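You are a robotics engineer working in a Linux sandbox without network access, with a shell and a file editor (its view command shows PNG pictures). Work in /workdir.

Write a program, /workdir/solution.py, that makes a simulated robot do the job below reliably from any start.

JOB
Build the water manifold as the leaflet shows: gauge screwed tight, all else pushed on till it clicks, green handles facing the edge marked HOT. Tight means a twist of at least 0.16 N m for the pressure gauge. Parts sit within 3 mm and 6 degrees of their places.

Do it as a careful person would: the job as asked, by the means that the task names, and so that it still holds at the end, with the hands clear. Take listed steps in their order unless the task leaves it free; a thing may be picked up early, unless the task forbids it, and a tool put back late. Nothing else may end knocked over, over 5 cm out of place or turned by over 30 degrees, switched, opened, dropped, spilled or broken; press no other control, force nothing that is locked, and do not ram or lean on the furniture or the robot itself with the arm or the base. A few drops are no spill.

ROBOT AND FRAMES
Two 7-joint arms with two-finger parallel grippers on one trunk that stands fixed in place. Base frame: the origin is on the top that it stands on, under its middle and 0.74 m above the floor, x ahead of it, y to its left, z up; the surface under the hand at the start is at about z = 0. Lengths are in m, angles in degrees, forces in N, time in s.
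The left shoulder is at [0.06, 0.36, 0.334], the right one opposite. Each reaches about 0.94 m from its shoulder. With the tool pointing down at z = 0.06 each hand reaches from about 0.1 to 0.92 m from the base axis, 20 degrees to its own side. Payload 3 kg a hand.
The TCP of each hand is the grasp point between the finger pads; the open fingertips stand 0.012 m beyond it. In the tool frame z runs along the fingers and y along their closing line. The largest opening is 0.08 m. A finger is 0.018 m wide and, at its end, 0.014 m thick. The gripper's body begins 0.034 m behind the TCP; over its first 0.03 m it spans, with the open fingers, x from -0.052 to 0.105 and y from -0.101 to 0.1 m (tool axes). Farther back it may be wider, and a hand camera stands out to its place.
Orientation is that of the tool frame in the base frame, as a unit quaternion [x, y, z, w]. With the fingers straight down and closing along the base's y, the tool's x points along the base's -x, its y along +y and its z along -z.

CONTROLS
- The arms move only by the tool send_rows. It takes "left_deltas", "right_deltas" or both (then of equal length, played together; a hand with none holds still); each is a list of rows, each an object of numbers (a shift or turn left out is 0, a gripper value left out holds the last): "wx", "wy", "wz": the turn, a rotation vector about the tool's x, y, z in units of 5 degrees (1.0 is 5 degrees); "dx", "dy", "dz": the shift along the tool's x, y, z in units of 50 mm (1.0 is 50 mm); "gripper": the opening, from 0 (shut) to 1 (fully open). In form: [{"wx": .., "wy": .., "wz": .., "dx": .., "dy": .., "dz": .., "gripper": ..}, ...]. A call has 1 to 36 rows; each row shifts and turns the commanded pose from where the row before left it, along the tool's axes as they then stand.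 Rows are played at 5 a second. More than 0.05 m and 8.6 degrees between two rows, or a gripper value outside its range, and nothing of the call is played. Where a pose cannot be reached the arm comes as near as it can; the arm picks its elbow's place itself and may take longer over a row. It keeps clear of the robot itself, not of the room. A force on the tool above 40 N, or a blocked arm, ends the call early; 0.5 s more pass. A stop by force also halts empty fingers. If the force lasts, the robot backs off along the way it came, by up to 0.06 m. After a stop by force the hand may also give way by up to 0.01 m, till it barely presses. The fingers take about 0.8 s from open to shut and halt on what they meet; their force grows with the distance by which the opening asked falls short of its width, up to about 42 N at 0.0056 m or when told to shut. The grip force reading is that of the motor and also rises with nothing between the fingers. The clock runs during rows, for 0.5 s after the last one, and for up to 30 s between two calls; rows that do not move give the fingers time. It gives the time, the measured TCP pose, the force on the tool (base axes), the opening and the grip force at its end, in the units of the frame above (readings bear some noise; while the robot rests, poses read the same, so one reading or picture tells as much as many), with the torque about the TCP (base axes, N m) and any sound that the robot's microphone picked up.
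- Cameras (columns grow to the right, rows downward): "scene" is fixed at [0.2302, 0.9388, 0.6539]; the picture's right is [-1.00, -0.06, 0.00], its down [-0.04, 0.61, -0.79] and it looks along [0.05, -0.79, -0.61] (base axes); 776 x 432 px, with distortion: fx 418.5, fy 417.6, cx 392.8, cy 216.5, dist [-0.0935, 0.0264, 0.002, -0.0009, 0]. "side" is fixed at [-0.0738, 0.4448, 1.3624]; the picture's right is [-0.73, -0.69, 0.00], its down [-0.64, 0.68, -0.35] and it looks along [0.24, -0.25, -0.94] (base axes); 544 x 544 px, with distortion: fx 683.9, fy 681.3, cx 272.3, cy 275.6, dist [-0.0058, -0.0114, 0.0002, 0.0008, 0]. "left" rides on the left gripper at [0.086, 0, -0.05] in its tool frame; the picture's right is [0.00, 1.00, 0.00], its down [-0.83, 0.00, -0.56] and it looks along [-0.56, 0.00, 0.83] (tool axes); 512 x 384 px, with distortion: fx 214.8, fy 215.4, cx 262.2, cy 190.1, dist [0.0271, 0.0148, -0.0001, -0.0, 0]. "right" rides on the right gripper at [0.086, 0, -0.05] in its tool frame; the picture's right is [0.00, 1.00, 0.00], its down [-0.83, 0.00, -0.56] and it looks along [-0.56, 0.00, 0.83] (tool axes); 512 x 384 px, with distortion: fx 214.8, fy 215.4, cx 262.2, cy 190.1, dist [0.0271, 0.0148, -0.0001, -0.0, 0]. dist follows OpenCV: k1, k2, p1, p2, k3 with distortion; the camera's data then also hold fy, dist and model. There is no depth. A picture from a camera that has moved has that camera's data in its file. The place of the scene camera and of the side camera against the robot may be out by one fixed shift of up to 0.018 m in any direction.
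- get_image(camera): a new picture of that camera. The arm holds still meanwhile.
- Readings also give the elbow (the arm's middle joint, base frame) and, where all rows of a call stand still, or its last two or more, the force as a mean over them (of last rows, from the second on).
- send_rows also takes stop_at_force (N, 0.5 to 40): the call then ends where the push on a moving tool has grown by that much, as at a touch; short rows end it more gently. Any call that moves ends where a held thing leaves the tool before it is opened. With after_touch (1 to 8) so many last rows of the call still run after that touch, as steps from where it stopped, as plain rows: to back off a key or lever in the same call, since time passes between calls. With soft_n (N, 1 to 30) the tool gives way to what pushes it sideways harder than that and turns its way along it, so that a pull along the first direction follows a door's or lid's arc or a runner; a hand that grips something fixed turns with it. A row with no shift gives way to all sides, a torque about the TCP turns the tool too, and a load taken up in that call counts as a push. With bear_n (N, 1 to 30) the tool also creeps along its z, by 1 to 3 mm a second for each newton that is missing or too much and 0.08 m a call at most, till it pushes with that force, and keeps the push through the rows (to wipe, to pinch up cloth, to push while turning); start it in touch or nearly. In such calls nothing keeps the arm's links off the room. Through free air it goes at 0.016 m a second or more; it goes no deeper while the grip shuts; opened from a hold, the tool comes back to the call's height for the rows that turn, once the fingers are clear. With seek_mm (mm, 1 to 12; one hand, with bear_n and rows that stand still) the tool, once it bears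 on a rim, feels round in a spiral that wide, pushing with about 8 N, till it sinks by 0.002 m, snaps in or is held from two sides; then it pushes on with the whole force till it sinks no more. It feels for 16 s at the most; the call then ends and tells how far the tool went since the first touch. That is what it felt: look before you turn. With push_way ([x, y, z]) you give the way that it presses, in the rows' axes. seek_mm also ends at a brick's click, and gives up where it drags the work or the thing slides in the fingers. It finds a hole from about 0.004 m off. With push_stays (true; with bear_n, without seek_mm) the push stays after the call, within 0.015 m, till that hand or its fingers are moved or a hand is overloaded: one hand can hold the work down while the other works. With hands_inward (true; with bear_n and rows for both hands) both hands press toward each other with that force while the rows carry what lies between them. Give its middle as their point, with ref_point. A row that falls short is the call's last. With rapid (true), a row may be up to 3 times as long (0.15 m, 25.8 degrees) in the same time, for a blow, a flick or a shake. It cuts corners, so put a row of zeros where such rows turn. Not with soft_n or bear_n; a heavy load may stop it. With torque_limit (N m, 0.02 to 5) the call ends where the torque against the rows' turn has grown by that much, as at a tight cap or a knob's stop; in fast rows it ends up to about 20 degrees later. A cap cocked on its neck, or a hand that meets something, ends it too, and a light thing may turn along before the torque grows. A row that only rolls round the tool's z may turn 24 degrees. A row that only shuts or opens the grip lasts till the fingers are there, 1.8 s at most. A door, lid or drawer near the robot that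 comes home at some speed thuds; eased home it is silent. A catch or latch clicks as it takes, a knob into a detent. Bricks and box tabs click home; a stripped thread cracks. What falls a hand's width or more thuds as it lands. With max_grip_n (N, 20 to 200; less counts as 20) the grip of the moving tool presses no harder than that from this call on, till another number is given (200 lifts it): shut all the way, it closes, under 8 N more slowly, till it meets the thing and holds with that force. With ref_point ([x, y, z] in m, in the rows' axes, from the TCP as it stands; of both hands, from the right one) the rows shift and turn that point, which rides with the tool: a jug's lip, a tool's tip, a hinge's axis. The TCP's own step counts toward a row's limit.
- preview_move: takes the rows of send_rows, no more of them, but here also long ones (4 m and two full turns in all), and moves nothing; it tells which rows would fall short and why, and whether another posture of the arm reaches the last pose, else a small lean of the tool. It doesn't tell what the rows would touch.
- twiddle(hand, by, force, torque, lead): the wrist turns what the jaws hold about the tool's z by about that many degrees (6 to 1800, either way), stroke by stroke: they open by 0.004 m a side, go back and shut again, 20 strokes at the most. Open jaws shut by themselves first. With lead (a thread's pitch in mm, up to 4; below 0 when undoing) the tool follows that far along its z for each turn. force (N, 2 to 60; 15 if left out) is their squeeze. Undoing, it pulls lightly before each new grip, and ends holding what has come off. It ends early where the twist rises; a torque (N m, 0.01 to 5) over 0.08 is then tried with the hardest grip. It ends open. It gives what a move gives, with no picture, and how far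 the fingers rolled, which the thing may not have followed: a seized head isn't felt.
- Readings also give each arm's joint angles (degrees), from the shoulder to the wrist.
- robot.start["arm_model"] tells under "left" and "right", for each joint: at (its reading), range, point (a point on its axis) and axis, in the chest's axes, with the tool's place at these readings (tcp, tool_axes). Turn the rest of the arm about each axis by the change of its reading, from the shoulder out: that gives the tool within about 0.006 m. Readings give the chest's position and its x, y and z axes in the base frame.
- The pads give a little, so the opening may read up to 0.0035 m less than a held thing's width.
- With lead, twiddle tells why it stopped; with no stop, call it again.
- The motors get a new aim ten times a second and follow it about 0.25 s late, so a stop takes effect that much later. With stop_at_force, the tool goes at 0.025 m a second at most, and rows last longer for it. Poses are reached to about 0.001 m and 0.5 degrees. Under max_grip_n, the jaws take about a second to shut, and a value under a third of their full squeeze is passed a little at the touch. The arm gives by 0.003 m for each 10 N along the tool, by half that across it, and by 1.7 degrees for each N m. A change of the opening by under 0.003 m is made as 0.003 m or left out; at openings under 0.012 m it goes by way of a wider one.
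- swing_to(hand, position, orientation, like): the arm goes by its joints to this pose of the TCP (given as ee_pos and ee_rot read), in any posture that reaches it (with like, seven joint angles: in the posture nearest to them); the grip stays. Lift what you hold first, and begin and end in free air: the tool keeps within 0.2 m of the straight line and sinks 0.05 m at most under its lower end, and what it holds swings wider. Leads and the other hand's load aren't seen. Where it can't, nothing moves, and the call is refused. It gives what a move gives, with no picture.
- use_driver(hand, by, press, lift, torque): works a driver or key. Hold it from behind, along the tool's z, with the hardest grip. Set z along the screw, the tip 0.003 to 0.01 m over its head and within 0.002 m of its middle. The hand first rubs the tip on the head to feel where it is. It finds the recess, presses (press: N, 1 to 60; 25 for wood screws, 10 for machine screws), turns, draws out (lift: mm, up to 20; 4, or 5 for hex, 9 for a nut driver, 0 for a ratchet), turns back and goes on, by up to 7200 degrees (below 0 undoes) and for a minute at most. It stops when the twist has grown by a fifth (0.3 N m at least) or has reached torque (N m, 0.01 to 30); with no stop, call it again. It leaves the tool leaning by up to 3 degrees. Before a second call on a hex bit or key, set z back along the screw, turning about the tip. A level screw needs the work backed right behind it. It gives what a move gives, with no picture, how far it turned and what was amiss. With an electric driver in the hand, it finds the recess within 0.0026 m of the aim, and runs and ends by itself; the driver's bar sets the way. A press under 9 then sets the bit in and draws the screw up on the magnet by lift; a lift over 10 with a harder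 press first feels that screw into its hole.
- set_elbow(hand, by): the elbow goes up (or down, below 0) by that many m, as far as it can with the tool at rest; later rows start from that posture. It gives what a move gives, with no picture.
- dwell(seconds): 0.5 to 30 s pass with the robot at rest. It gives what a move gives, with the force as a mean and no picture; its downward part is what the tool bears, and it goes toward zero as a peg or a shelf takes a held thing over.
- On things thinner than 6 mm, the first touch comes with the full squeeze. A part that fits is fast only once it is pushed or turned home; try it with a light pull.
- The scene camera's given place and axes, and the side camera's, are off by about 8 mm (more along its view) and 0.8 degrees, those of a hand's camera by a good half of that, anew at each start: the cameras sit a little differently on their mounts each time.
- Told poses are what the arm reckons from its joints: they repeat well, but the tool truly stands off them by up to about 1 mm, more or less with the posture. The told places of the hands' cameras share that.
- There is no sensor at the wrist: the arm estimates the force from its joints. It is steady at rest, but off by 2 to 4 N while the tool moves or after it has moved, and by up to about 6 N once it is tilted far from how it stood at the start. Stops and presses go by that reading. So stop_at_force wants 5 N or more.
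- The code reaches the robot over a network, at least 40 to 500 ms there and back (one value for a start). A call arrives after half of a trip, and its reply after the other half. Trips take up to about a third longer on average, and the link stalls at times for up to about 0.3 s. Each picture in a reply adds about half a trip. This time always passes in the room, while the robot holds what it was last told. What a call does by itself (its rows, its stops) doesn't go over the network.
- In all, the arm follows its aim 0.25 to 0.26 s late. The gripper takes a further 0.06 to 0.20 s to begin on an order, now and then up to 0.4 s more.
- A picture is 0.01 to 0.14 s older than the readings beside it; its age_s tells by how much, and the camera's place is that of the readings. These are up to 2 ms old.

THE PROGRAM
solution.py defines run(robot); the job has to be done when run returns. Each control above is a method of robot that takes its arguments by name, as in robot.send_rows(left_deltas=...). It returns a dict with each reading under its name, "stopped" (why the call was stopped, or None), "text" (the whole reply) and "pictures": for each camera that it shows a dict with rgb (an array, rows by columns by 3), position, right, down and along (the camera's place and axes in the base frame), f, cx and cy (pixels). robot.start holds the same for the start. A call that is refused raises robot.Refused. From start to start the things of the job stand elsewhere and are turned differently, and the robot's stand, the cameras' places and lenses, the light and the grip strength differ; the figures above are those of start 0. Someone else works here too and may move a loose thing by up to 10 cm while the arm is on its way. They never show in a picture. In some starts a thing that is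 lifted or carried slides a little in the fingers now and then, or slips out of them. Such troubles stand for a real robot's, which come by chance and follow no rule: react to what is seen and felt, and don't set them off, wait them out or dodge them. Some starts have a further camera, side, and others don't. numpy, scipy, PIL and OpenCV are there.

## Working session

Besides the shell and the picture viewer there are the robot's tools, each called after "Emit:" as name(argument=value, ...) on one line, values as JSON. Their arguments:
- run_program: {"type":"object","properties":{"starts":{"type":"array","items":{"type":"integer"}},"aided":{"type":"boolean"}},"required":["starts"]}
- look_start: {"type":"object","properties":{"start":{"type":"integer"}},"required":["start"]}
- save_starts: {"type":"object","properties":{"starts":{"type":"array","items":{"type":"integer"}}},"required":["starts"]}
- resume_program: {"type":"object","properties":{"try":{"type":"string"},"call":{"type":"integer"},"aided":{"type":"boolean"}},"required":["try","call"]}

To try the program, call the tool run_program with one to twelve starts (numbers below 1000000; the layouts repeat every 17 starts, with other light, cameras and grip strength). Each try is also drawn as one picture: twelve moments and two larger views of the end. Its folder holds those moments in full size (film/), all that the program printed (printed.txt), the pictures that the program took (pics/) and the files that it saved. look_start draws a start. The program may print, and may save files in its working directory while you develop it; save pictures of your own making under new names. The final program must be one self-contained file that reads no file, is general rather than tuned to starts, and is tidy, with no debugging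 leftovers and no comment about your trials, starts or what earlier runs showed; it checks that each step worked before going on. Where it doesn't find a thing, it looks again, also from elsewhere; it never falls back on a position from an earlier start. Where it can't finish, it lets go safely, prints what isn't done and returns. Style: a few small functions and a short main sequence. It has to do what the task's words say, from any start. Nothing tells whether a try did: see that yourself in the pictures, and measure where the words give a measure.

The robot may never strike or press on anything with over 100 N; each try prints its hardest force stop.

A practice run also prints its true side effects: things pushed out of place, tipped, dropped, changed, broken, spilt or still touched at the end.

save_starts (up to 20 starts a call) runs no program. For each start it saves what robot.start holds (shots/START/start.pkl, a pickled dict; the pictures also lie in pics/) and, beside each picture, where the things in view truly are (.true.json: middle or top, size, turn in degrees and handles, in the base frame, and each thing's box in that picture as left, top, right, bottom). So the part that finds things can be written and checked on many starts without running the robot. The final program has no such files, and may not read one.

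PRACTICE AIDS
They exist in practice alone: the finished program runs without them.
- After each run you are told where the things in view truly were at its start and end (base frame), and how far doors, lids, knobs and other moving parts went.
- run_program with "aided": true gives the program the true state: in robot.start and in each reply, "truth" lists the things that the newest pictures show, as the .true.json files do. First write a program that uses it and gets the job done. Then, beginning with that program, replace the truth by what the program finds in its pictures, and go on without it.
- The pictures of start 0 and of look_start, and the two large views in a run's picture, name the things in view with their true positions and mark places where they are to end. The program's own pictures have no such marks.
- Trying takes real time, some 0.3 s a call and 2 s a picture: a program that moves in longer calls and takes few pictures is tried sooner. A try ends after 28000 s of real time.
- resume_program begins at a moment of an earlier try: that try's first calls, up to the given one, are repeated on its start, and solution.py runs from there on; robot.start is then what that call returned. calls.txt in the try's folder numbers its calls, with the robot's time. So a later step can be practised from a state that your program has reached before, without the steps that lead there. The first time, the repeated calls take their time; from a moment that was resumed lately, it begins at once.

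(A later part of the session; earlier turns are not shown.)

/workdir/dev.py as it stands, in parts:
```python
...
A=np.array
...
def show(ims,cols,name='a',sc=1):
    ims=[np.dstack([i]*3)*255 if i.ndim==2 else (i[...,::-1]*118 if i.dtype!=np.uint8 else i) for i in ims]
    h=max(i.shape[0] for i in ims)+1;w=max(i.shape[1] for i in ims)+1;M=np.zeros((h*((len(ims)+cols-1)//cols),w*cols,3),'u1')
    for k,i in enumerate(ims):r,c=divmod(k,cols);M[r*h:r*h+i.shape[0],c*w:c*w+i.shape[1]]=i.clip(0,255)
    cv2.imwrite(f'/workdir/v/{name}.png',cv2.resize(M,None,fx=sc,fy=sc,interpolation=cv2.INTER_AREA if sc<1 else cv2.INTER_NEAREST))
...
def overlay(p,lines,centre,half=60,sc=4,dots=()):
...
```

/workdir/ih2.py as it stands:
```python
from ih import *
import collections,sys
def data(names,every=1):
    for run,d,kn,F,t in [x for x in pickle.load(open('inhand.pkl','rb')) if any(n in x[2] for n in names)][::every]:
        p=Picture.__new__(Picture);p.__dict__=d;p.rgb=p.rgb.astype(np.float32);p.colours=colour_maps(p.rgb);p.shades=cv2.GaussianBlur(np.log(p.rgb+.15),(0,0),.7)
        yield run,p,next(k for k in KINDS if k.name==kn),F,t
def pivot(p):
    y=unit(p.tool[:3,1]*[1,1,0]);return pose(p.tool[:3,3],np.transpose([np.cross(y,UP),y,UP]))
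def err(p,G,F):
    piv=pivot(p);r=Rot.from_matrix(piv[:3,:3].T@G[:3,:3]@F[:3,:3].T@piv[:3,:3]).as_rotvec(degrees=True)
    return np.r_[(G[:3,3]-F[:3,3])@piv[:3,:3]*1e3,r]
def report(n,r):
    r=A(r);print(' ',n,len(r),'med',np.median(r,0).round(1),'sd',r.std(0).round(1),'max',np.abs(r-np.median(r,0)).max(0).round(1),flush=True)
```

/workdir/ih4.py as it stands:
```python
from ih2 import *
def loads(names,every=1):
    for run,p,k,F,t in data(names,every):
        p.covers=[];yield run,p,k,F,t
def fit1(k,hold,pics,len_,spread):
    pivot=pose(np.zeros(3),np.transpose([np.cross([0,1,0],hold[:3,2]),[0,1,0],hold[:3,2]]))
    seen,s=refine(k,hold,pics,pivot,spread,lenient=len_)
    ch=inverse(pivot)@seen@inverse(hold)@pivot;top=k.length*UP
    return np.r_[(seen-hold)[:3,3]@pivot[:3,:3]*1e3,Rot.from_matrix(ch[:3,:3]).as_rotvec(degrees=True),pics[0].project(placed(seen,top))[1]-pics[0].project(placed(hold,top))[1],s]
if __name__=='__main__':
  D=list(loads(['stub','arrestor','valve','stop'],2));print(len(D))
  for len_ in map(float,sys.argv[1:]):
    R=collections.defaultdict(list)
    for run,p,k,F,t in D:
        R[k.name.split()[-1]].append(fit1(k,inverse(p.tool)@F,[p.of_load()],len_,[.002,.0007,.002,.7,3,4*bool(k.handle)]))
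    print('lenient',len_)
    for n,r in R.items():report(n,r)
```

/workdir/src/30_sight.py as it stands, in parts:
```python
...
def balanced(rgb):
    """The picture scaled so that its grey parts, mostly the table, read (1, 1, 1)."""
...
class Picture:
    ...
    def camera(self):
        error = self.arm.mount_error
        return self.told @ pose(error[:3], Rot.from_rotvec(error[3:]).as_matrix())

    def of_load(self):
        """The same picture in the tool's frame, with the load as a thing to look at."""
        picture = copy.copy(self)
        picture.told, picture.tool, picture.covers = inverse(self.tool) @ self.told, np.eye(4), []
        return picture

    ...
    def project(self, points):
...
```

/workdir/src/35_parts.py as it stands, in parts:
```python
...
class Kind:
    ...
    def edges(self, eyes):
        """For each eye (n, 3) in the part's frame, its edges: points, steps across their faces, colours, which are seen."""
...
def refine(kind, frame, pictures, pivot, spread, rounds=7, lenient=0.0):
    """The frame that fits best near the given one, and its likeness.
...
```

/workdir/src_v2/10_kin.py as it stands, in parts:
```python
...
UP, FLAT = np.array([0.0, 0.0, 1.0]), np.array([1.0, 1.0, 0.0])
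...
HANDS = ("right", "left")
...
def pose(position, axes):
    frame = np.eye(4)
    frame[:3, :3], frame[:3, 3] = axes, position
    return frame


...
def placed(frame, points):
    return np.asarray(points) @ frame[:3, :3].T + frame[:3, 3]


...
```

```bash
cd /workdir && cat t1.txt; cat > t.py <<'E'
from ih4 import *
from dr import mo
D=list(loads(['stub'],5))[:7]+list(loads(['stop'],2))[:7];ims=[]
for run,p,k,F,t in D:
    hold=inverse(p.tool)@F;q=p.of_load();pivot=pose(np.zeros(3),np.transpose([np.cross([0,1,0],hold[:3,2]),[0,1,0],hold[:3,2]]))
    seen,s=refine(k,hold,[q],pivot,[.002,.0007,.002,.7,3,0],lenient=1);ds=[]
    for G,col in((hold,(255,255,0)),(seen,(0,255,255))):
        eye=((q.camera[:3,3]-G[:3,3])@G[:3,:3])[None];pt,inw,c,se=k.edges(eye);ds.append((placed(G,pt[0][se[0]]),col))
    im=overlay(q,[],placed(hold,[0,0,k.length*.66]),90,2,dots=ds)[:,80:280];cv2.putText(im,str(((seen-hold)[:3,3]@pivot[:3,:3]*1e3).round()),(2,12),0,.45,(255,255,255));ims.append(im)
show(ims,7)
E
python3 t.py
```

```text
93
lenient 1.0
  stop 9 med [-1.3  0.2 -0.4  0.1  3.7  0.   0.2  0.3] sd [0.8 0.8 1.1 1.  1.8 0.  1.3 0.2] max [1.5 1.7 2.8 2.7 3.9 0.  2.4 0.3]
  valve 36 med [ 0.1 -0.  -1.4 -0.1  0.9 -0.2 -1.7  0.3] sd [1.  0.5 1.  0.5 0.8 1.2 1.8 0. ] max [2.4 1.7 2.6 1.1 2.5 4.7 4.  0.1]
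  arrestor 12 med [-1.1 -0.3 -0.1 -0.1  0.5  0.  -1.   0.4] sd [2.3 0.7 0.9 0.4 1.4 0.  2.  0.1] max [6.  1.4 2.2 0.9 4.  0.  3.7 0.2]
  stub 36 med [ 1.2 -0.1 -0.7 -0.2 -0.1  0.   0.6  0.3] sd [4.6 0.8 0.7 0.7 2.6 0.  2.1 0. ] max [10.3  1.7  1.6  1.7  5.4  0.   5.9  0.1]
```

View /workdir/v/a.png

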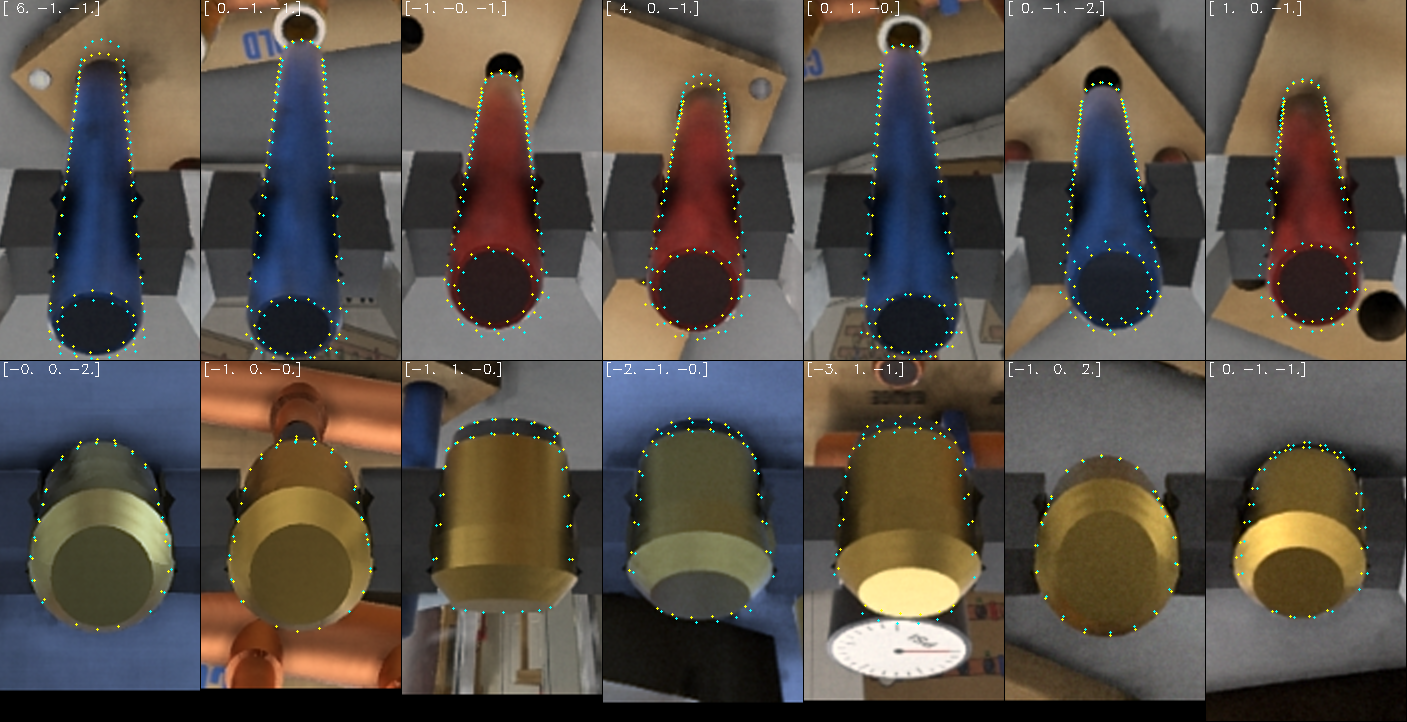

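```bash
cd /workdir && cat > t.py <<'E'
from dev import *
def white(rgb):
    rgb = rgb.astype(np.float32) + 1;return rgb[5,5]/balanced(rgb-1)[5,5]
for run in('017_start12','017_start36','017_start35','018_start4'):
  for h in HANDS:
    W=A([white(cv2.imread(f)[:,:,::-1]) for f in sorted(glob.glob(f'runs/{run}/pics/*{h}.png'))[:70]])
    c=W/W.mean(1,keepdims=True);print(run,h,len(W),'first',W[:2].round(),'bright',np.percentile(W.mean(1),[0,10,50,90,100]).round(),'r/b',np.percentile(W[:,0]/W[:,2],[0,10,50,90,100]).round(2))
E
python3 t.py | tr -d '\n' | sed 's/01[78]_/\n&/g'; echo; cat > t2.py <<'E'
from ih4 import *
import itertools
D=list(loads(['stub','arrestor','valve','stop','gauge']));R=collections.defaultdict(list)
def shift_px(a,b,k,hold):
    q=a.of_load();c=q.project(placed(hold,k.length*UP));r=int(abs(q.project(placed(hold,k.length*UP)+[0,min(k.radius,.011),0])[0]-c[0])*.8);x,y=c.round().astype(int)
    def g(p):
        s=cv2.GaussianBlur(p.shades.mean(2),(0,0),1);return np.abs(cv2.Sobel(s,-1,0,1))
    y1=min(y+r//2,372);t=g(a)[y-int(1.5*r):y1,x-r:x+r];w=g(b)[y-int(1.5*r)-10:y1+10,x-r-10:x+r+10]
    m=cv2.matchTemplate(w,t,cv2.TM_CCOEFF_NORMED);i=np.unravel_index(m.argmax(),m.shape);return i[0]-10,i[1]-10,m.max(),m[10,10]
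for key,g in itertools.groupby(D,key=lambda d:(d[0],d[1].move)):
    g=list(g)
    if len(g)<3:continue
    k=g[0][2];hold=inverse(g[0][1].tool)@g[0][3];a,b=g[0][1],g[-1][1]
    v=[fit1(k,hold,[p.of_load()],1,[.002,.0007,.002,.7,3,4*bool(k.handle)])[6] for p in(a,b)];s=shift_px(a,b,k,hold)
    R[k.name.split()[-1]].append('%.1f/%d,%d,%.1f'%(v[1]-v[0],s[0],s[1],s[2]))
for n,r in R.items():print(n,' '.join(r))
E
python3 t2.py
```

```text
017_start12 right 31 first [[140. 146. 153.] [114. 120. 126.]] bright [ 91. 113. 124. 144. 148.] r/b [0.88 0.89 0.9  0.92 0.96]
017_start12 left 70 first [[150. 163. 175.] [115. 124. 134.]] bright [104. 120. 140. 154. 168.] r/b [0.84 0.85 0.86 0.87 1.46]
017_start36 right 36 first [[108. 105.  97.] [ 96.  94.  89.]] bright [ 74.  89.  96. 106. 116.] r/b [1.05 1.05 1.07 1.09 1.11]
017_start36 left 70 first [[108. 110. 108.] [ 86.  87.  85.]] bright [ 59.  79.  99. 109. 117.] r/b [1.   1.   1.01 1.03 1.11]
017_start35 right 41 first [[128. 141. 155.] [116. 130. 144.]] bright [102. 122. 135. 150. 159.] r/b [0.8  0.8  0.81 0.82 1.41]
017_start35 left 67 first [[153. 166. 178.] [119. 130. 140.]] bright [ 92. 124. 150. 165. 182.] r/b [0.85 0.85 0.86 0.86 0.88]
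018_start4 right 70 first [[104. 103.  99.] [ 91.  92.  91.]] bright [ 81.  90.  99. 115. 123.] r/b [0.95 0.96 0.97 1.01 1.08]
018_start4 left 70 first [[110. 112. 116.] [ 95.  95.  97.]] bright [ 96. 105. 119. 128. 132.] r/b [0.94 0.94 0.95 0.96 0.98]
stop 3.0/0,0,0.8 -0.0/0,0,0.9 -0.7/-1,-1,0.6 0.8/0,0,0.5 -0.2/0,-1,0.9 0.2/0,0,0.4
valve -0.1/0,0,0.8 -2.1/0,0,0.8 0.1/0,0,0.9 0.1/0,0,0.9 -2.3/0,0,0.9 0.6/0,0,0.9 -0.5/0,0,0.9 0.3/0,0,0.9 0.7/0,0,0.9 0.8/0,0,0.9 0.6/0,0,0.9 -0.2/0,0,0.9 0.5/0,0,0.9 -0.1/0,0,0.9 -0.2/0,0,0.9 -3.0/-3,1,0.8 1.9/0,0,0.9 1.6/0,0,0.9 -2.1/0,0,0.8 2.3/0,0,0.8 -0.1/-1,0,0.9 3.0/3,6,0.1 0.8/0,-1,0.8 0.0/0,-2,0.7
arrestor 0.8/1,0,0.5 -0.6/0,0,0.9 1.4/0,-1,0.6 -0.6/0,0,0.7 1.1/0,0,0.8 0.0/0,0,0.9 0.9/0,0,0.6 -0.1/0,1,0.6
stub 1.2/1,0,0.8 1.3/1,-1,0.9 -0.2/-1,-1,0.8 0.8/0,0,0.8 -0.3/0,0,0.8 0.4/0,1,0.8 1.3/1,0,0.9 0.7/0,0,0.9 -1.4/-1,-1,0.8 1.8/1,-1,0.6 0.7/0,0,0.8 0.8/0,0,0.8 1.6/0,-1,0.9 0.7/0,-1,0.9 -0.5/0,0,0.8 0.3/0,0,0.8 0.3/0,0,0.7 6.2/5,2,0.7 0.4/1,0,0.8 0.8/1,0,0.8 -0.8/0,-1,0.7 1.0/0,0,0.7 -0.4/0,-1,0.6 -0.5/0,1,0.7
```

```bash
cd /workdir && for r in 018_start4 018_start0 017_start12 017_start36 017_start35; do echo = $r; grep -B4 -A2 " twid " runs/$r/log.txt | grep -v " pic \|^##" | cut -c1-330 | sed -e 's/  */ /g'; done
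```

```text
= 018_start4
220 send l {'stop_at_force': 12} t468 [363.5 45.9 120.6] F [-0.7 1.2 -0.4] w 0.049 40.9 
221 send l {'stop_at_force': 6} t469 [364. 46.4 116.4] F [-1.2 0.7 0.2] w 0.049 40.7 ['stopped in row 4 (left hand): FORCE']
222 send l {'bear_n': 8, 'seek_mm': 4} t471 [364.5 45. 111.5] F [-0.2 1.3 -0.2] w 0.0488 40.6 ['stopped in row 3 (left hand): the force on the tool passed its limit at 40 N (the readings are from after the stop)']
223 twid l {'by': 720, 'lead': 1.4, 'torque': 0.28} t515 [363.6 45.6 108.2] F [-1.4 1.7 1.6] w 0.074 0.1 ['fingers rolled: 720.0', 'strokes: 5']
224 twid l {'by': 720, 'lead': 1.4, 'torque': 0.28} t578 [363.3 45.5 105.6] F [-0.9 0.8 -0.8] w 0.0748 0.0 ['fingers rolled: 673.0', 'strokes: 6', 'stopped: the twist at the wrist rose to the torque asked for']
225 send l g0.94 t579 [363.3 45.5 105.5] F [-0.9 0.9 -0.8] w 0.0748 0.1 
226 send l {'stop_at_force': 24} t581 [362.6 45.6 145.1] F [-0.3 0.8 0.1] w 0.0748 0.0 
= 018_start0
59 send l {'stop_at_force': 12} t108 [363.5 46. 121.1] F [ 0.3 -1.1 -1.2] w 0.0492 42.5 
60 send l {'stop_at_force': 6} t110 [363.1 45.8 111.8] F [-2.3 1.1 -0.4] w 0.0492 41.5 ['stopped in row 5 (left hand): FORCE']
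61 send l {'bear_n': 8, 'seek_mm': 4} t115 [363.1 45.8 111.8] F [-1.6 1.3 0. ] w 0.0492 41.7 ['the left tool went since the first touch: [0.0, 0.0, 0.0]', 'stopped in row 3 (left hand): it sank and bears again, or is held from two sides']
62 twid l {'by': 720, 'lead': 1.4, 'torque': 0.28} t160 [363.2 45.8 109.6] F [-2.4 -1.4 -0.3] w 0.0742 0.0 ['fingers rolled: 720.0', 'strokes: 5']
63 twid l {'by': 720, 'lead': 1.4, 'torque': 0.28} t225 [363.1 45.2 107.1] F [-2.2 -0.2 -0.3] w 0.0746 0.1 ['fingers rolled: 674.0', 'strokes: 6', 'stopped: the twist at the wrist rose to the torque asked for']
64 send l g0.93 t226 [363.2 45.3 107.2] F [-2.2 -0.1 -0.4] w 0.0746 0.0 
65 send l {'stop_at_force': 24} t228 [363.3 45.6 147.3] F [-0.3 -3.1 0.4] w 0.0746 0.0 
= 017_start12
55 send l {'stop_at_force': 12} t112 [363.5 44.8 121.7] F [ 0.1 -3.1 -1.1] w 0.049 36.2 
56 send l {'stop_at_force': 6} t114 [364.2 44. 112.1] F [-0.9 -2. -0.2] w 0.049 36.1 ['stopped in row 5 (left hand): FORCE']
57 send l {'bear_n': 8, 'seek_mm': 4} t119 [364.2 44. 112.1] F [-0.5 -1.4 0.2] w 0.049 35.5 ['the left tool went since the first touch: [0.0, 0.0, 0.0]', 'stopped in row 3 (left hand): it sank and bears again, or is held from two sides']
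58 twid l {'by': 720, 'lead': 1.4, 'torque': 0.28} t163 [362.8 44.3 108.6] F [-2.5 -1. -0.1] w 0.0741 0.0 ['fingers rolled: 720.0', 'strokes: 5']
59 twid l {'by': 720, 'lead': 1.4, 'torque': 0.28} t227 [362.9 44.7 106.6] F [2.5 0.3 0.4] w 0.0749 0.1 ['fingers rolled: 673.0', 'strokes: 6', 'stopped: the twist at the wrist rose to the torque asked for']
60 send l g0.94 t228 [362.9 44.6 106.5] F [2.5 0.3 0.4] w 0.0749 0.0 
= 017_start36
58 send l {'stop_at_force': 12} t117 [363.2 44.5 121.1] F [-0.2 0.4 -1.5] w 0.049 40.3 
59 send l {'stop_at_force': 6} t119 [363.8 44.3 111.7] F [-0.9 -0.6 -0.8] w 0.049 39.6 ['stopped in row 5 (left hand): FORCE']
60 send l {'bear_n': 8, 'seek_mm': 4} t124 [363.8 44.4 111.7] F [-1.3 -1.7 -0.8] w 0.049 39.2 ['the left tool went since the first touch: [0.0, 0.0, 0.0]', 'stopped in row 3 (left hand): it sank and bears again, or is held from two sides']
61 twid l {'by': 720, 'lead': 1.4, 'torque': 0.28} t168 [363. 44.8 109. ] F [-0.4 0.6 -1.8] w 0.0742 0.1 ['fingers rolled: 720.0', 'strokes: 5']
62 twid l {'by': 720, 'lead': 1.4, 'torque': 0.28} t231 [362.7 44.6 106.1] F [-2.6 0.1 -1. ] w 0.0745 0.0 ['fingers rolled: 673.0', 'strokes: 6', 'stopped: the twist at the wrist rose to the torque asked for']
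63 send l g0.93 t232 [362.7 44.6 106.1] F [-2.6 0.1 -0.9] w 0.0745 0.0 
= 017_start35
57 send l {'stop_at_force': 12} t110 [361.9 45.1 121.3] F [-0.7 -0.5 2.3] w 0.049 35.7 
58 send l {'stop_at_force': 6} t112 [362. 44.9 112. ] F [0. 1.4 2.1] w 0.049 36.0 ['stopped in row 5 (left hand): FORCE']
59 send l {'bear_n': 8, 'seek_mm': 4} t117 [362. 44.9 112. ] F [0. 0.6 1.7] w 0.049 35.8 ['the left tool went since the first touch: [0.0, 0.0, 0.0]', 'stopped in row 3 (left hand): it sank and bears again, or is held from two sides']
60 twid l {'by': 720, 'lead': 1.4, 'torque': 0.28} t162 [362.5 44.8 109.9] F [ 0.4 -0.9 1.5] w 0.0741 0.0 ['fingers rolled: 720.0', 'strokes: 5']
61 twid l {'by': 720, 'lead': 1.4, 'torque': 0.28} t225 [362.4 44.4 107.3] F [-0.1 -0.1 -0.5] w 0.0738 0.1 ['fingers rolled: 673.0', 'strokes: 6', 'stopped: the twist at the wrist rose to the torque asked for']
62 send l g0.92 t226 [362.4 44.3 107.3] F [-0.2 -0.1 -0.6] w 0.0738 0.1 
```

```bash
cd /workdir && wc -l src/*.py && cat mk.sh ed.py lg.sh && cat src/00_head.py src/10_kin.py src/20_body.py
```

```text
   18 src/00_head.py
  108 src/10_kin.py
  107 src/20_body.py
  255 src/30_sight.py
  222 src/35_parts.py
  196 src/40_arm.py
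  195 src/50_bench.py
  183 src/60_plan.py
  219 src/70_work.py
   64 src/80_main.py
   55 src/90_log.py
 1622 total
#!/bin/bash
# usage: mk.sh file...   (concatenate into solution.py)
cat "$@" > /workdir/solution.py
def sub(f,a,b):
    f='/workdir/src/'+f+'.py';s=open(f).read();assert s.count(a)==1,(f,s.count(a),a);open(f,'w').write(s.replace(a,b))
def between(f,a,b,new):
    f='/workdir/src/'+f+'.py';s=open(f).read();i=s.index(a);j=s.index(b,i) if b else len(s);open(f,'w').write(s[:i]+new+s[j:])
#!/bin/bash
# compact log view: lg.sh run [pattern]
grep -v " pic " runs/$1/log.txt | sed -e "s/'the \(left\|right\) tool went since the first touch//" -e 's/stopped in row [0-9]* (\(left\|right\) hand)://' -e "s/'stop_at_force'/saf/" -e 's/  */ /g' -e "s/'stops so far[^']*'//" | grep -E "${2:-.}" | cut -c1-${3:-200}
"""Builds the water manifold of the leaflet with two arms and their hand cameras."""
import copy
import itertools
from dataclasses import dataclass
from functools import partial

import cv2
import numpy as np
from numpy.linalg import inv as inverse, norm
from scipy import ndimage
from scipy.optimize import least_squares
from scipy.spatial.transform import Rotation as Rot


class Trouble(Exception):
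    """A step did not work; it may be tried again."""


# ---------------------------------------------------------------- kinematics

UP, FLAT = np.array([0.0, 0.0, 1.0]), np.array([1.0, 1.0, 0.0])
SIX_WAYS = np.vstack([np.eye(3), -np.eye(3)])
HANDS = ("right", "left")
MIRROR = {"left": -1, "right": 1}
FOOT = {"left": np.array([0.06, 0.36, 0.0]), "right": np.array([0.06, -0.36, 0.0])}
JOINT_RANGE = np.array([[-164, 164], [-99, 99], [-164, 164], [6, 174], [-164, 164], [-33, 179], [-209, 119]])
LINKS = [(0, .334, 0), (0, 0, -90), (0, .316, 90), (.0825, 0, 90), (-.0825, .384, -90), (0, 0, 90), (.088, 0, 90)]
TOOL_LENGTH = 0.207


def unit(v):
    return v / norm(v, axis=-1, keepdims=True)


def dot(a, b):
    return (a * b).sum(-1, keepdims=True)


def turn(axis, degrees):
    return cv2.Rodrigues(unit(np.asarray(axis, float)) * np.radians(degrees))[0]


def angle_between(a, b):
    return np.degrees(np.arccos(np.clip(unit(a) @ unit(b), -1, 1)))


def pose(position, axes):
    frame = np.eye(4)
    frame[:3, :3], frame[:3, 3] = axes, position
    return frame


def level(point, yaw=0.0):
    return pose(point, turn(UP, yaw))


def placed(frame, points):
    return np.asarray(points) @ frame[:3, :3].T + frame[:3, 3]


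def heading(way):
    return np.degrees(np.arctan2(way[1], way[0]))


def shifted(frame, by):
    return pose(frame[:3, 3] + by, frame[:3, :3])


def attitude(yaw, lean=0.0, roll=0.0):
    """Tool axes: fingers down, camera toward -x; then leant (camera side up), rolled and yawed."""
    return turn(UP, yaw) @ turn([0, 1, 0], lean) @ turn([1, 0, 0], roll) @ np.diag([-1.0, 1.0, -1.0])


def link_frames(hand, joints):
    """Frames (n, 8, 4, 4) of the seven links and the tool for n rows of joint readings."""
    side = MIRROR[hand]
    q = np.radians(np.atleast_2d(joints) * [side, 1, side, -1, side, -1, side] + [0, 0, 0, 0, 0, 180, 0])
    frame = np.tile(np.eye(4), (len(q), 1, 1))
    frame[:, :3, 3] = FOOT[hand]
    frames = []
    for (a, d, twist), c, s in zip(LINKS, np.cos(q.T), np.sin(q.T)):
        fixed, joint = np.eye(4), np.tile(np.eye(4), (len(q), 1, 1))
        fixed[:3, :3], fixed[0, 3] = turn([1, 0, 0], twist), a
        joint[:, 0, 0], joint[:, 0, 1], joint[:, 1, 0], joint[:, 1, 1], joint[:, 2, 3] = c, -s, s, c, d
        frame = frame @ fixed @ joint
        frames.append(frame)
    tool = np.diag([-1.0, -1.0, 1.0, 1.0])
    tool[2, 3] = TOOL_LENGTH
    return np.stack(frames + [frame @ tool], 1)


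def postures(hand, position, axes):
    """Joint readings that give a tool pose: one row per last-joint angle and branch, NaN where none."""
    side = MIRROR[hand]
    last = np.arange(JOINT_RANGE[6, 0] + 4, JOINT_RANGE[6, 1] - 3, 4)
    wrist_branch = np.repeat([1, 1, -1, -1], len(last))[:, None]
    shoulder_branch = np.repeat([1, -1, 1, -1], len(last))[:, None]
    q7 = np.radians(side * np.tile(last, 4))[:, None]
    x6, y6 = -np.cos(q7) * axes[:, 0] + np.sin(q7) * axes[:, 1], -axes[:, 2]
    back = FOOT[hand] + 0.334 * UP - (position + TOOL_LENGTH * y6 - 0.088 * x6)
    upper, lower = np.hypot(.316, .0825), np.hypot(.384, .0825)
    with np.errstate(invalid="ignore", divide="ignore"):
        q4 = np.arccos((upper ** 2 + lower ** 2 - dot(back, back)) / (2 * upper * lower))
        q4 += np.arctan2(.316, .0825) + np.arctan2(.384, .0825) - 2 * np.pi
        across = .0825 - .0825 * np.cos(q4) - .316 * np.sin(q4)
        along = -.384 + .0825 * np.sin(q4) - .316 * np.cos(q4)
        a, b = dot(back, x6), dot(back, y6)
        q6 = np.arctan2(a, b) + wrist_branch * np.arccos(along / np.hypot(a, b))
        y4, x5 = np.sin(q6) * x6 + np.cos(q6) * y6, np.cos(q6) * x6 - np.sin(q6) * y6
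        x4 = (back - along * y4) / across
        q5 = np.arctan2(-dot(x5, np.cross(x4, y4)), dot(x5, x4))
        x3, z3 = np.cos(q4) * x4 - np.sin(q4) * y4, np.sin(q4) * x4 + np.cos(q4) * y4
        q2 = shoulder_branch * np.arccos(np.clip(z3[:, 2:], -1, 1))
        q1 = np.arctan2(shoulder_branch * z3[:, 1:2], shoulder_branch * z3[:, :1])
        z2 = np.c_[-np.sin(q1), np.cos(q1), 0 * q1]
        q3 = np.arctan2(dot(x3, z2), dot(x3, np.cross(z2, z3)))
        q6 = (q6 + 1) % (2 * np.pi) - 1
    return np.degrees(np.c_[side * q1, q2, side * q3, -q4, side * q5, np.pi - q6, side * q7])


def joint_margin(joints):
    """Degrees left till a joint's limit, or till the forearm folds onto the shoulder; -99 where there is no posture."""
    to_limit = np.minimum(joints - JOINT_RANGE[:, 0], JOINT_RANGE[:, 1] - joints).min(-1)
    return np.nan_to_num(np.minimum(to_limit, 178 - joints[..., 3] - 0.15 * np.abs(joints[..., 2])), nan=-99)


# ---------------------------------------------------------------- clearance

# The robot as balls (x, y, z, radius): its foot, and per link in that link's frame.
FOOT_BALLS = np.array([(0, 0, 0, .072), (0, 0, .035, .068), (0, 0, .07, .064), (0, 0, .1, .06), (0, 0, .13, .057),
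                       (-.07, .03, .02, .07), (-.07, -.03, .02, .07)])
LINK_BALLS = np.array([
    (0, 0, 0, -.17, .057), (0, 0, -.015, -.12, .06), (0, 0, -.045, -.07, .06), (0, 0, -.072, 0, .058),
    (0, 0, -.03, 0, .06), (1, 0, 0, .03, .06), (1, 0, 0, .072, .058), (1, 0, -.07, .045, .06),
    (1, 0, -.12, .015, .06), (1, 0, -.17, 0, .057), (2, 0, 0, -.1, .057), (2, .02, .015, -.06, .06),
    (2, .05, .035, -.03, .058), (2, .0825, .055, 0, .057), (3, 0, 0, 0, .057), (3, 0, 0, .055, .057),
    (3, -.04, .035, .035, .058), (3, -.065, .06, .015, .058), (3, -.0825, .095, 0, .057), (4, 0, 0, -.23, .057),
    (4, 0, .035, -.18, .05), (4, 0, .06, -.13, .045), (4, 0, .07, -.09, .045), (4, 0, .075, -.045, .047),
    (4, 0, .08, 0, .05), (4, 0, .035, 0, .052), (5, 0, 0, .005, .05), (5, .045, .005, .005, .048),
    (5, .088, -.01, 0, .046), (5, .088, .038, 0, .046)])
PALM_BALLS = np.array(
    [(x, y, -.044, .01) for x in (-.01, .01) for y in np.linspace(-.092, .092, 17)]
    + [(0, y, z, .025) for z in (-.066, -.09) for y in np.linspace(-.078, .078, 9)]
    + [(-.042, y, z, .01) for y in (-.01, .01) for z in (-.044, -.058, -.072)]
    + [(.088, 0, -.06, .02), (.065, 0, -.078, .012), (.045, 0, -.092, .012)]
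    + [(0, 0, -.132, .045), (0, 0, -.165, .045), (0, .06, -.122, .03), (0, -.06, -.122, .03)])
FINGER_BALLS = np.array([(-.003, .007, .005, .007), (.003, .007, .005, .007), (0, .009, -.006, .009),
                         (0, .013, -.017, .011), (0, .017, -.028, .011)])


def hand_balls(opening):
    finger = FINGER_BALLS + [0, opening / 2, 0, 0]
    return np.vstack([PALM_BALLS, finger, finger * [1, -1, 1, 1]])


def carried(balls, frames):
    """Balls (m, 4) moved by frames (n, 4, 4) or (n, m, 4, 4)."""
    frames = frames if frames.ndim == 4 else frames[:, None]
    centres = np.einsum("...ij,...j->...i", frames[..., :3, :3], balls[:, :3]) + frames[..., :3, 3]
    return np.concatenate([centres, np.broadcast_to(balls[:, 3:], centres.shape[:2] + (1,))], -1)


def arm_balls(hand, joints, tool_balls):
    frames = link_frames(hand, joints)
    links = carried(LINK_BALLS[:, 1:], frames[:, LINK_BALLS[:, 0].astype(int)])
    return np.concatenate([links, carried(tool_balls, frames[:, 7])], 1)


def ball_gap(a, b):
    """Smallest gap between the balls a (n, m, 4) and b (k, 4) or (n, k, 4), for each n."""
    b = np.broadcast_to(b, (len(a),) + b.shape[-2:])
    p, q = a[..., :3], b[..., :3]
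    square = dot(p, p) + dot(q, q).swapaxes(1, 2) - 2 * p @ q.swapaxes(1, 2)
    return (np.sqrt(np.maximum(square, 0)) - a[..., 3:] - b[:, None, :, 3]).min((1, 2))


def solid_gap(outside, radii):
    """Smallest gap from balls to a solid, given how far their centres lie outside it along each of its axes."""
    return (norm(np.maximum(outside, 0), axis=-1) + np.minimum(outside.max(-1), 0) - radii).min(-1)


@dataclass(eq=False)
class Box:
    centre: np.ndarray
    axes: np.ndarray
    half: tuple

    def gap(self, balls):
        return solid_gap(np.abs((balls[..., :3] - self.centre) @ self.axes) - self.half, balls[..., 3])

    def corners(self):
        return self.centre + (np.array(list(itertools.product((-1, 1), repeat=3))) * self.half) @ self.axes.T


@dataclass(eq=False)
class Rod:
    foot: np.ndarray
    axis: np.ndarray
    radius: float
    length: float

    def gap(self, balls):
        offset = balls[..., :3] - self.foot
        along = offset @ self.axis
        out = np.sqrt(np.maximum((offset ** 2).sum(-1) - along ** 2, 0)) - self.radius
        return solid_gap(np.stack([out, np.abs(along - self.length / 2) - self.length / 2], -1), balls[..., 3])

    def corners(self):
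        out = self.radius * unit(np.cross(self.axis, np.roll(self.axis, 1) * [1, -1, 1]))
        return np.array([self.foot + end * self.axis + turn(self.axis, spin) @ out
                         for end in (0, self.length) for spin in range(0, 360, 45)])


TABLE = Box(-UP, np.eye(3), (3, 3, 1))
TRUNK = [Box(np.array([0.0, 0.0, 0.055]), np.eye(3), (0.074, 0.026, 0.055)),
         Rod(np.array([-0.005, 0.0, 0.0]), UP, 0.05, 0.08),
         Rod(np.array([0.007, 0.0, 0.11]), unit(np.array([-0.233, 0.0, 1.0])), 0.026, 1.0)]
PEDESTALS = [Rod(FOOT[hand], UP, 0.07, 0.13) for hand in HANDS]
WORKSPACE_SIDES = [Box(np.array([0.0, y, 0.0]), np.eye(3), (3, 1, 3)) for y in (-1.62, 1.9)]
FEET = np.vstack([FOOT_BALLS + np.r_[FOOT[hand], 0] for hand in HANDS])
FOOT_ROOM, ARM_ROOM, SELF_ROOM = 0.043, 0.055, 0.02  # what the robot keeps free round itself


def room_gap(balls, solids):
    return np.min([solid.gap(balls) for solid in solids], 0)


def room_over(points, solids, heights=(0.01,)):
    """How far the solids are from each of the points, at these heights above it."""
    spots = points[..., None, :] + np.outer(heights, UP)
    return room_gap(np.concatenate([spots, np.zeros_like(spots[..., :1])], -1), solids)
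```

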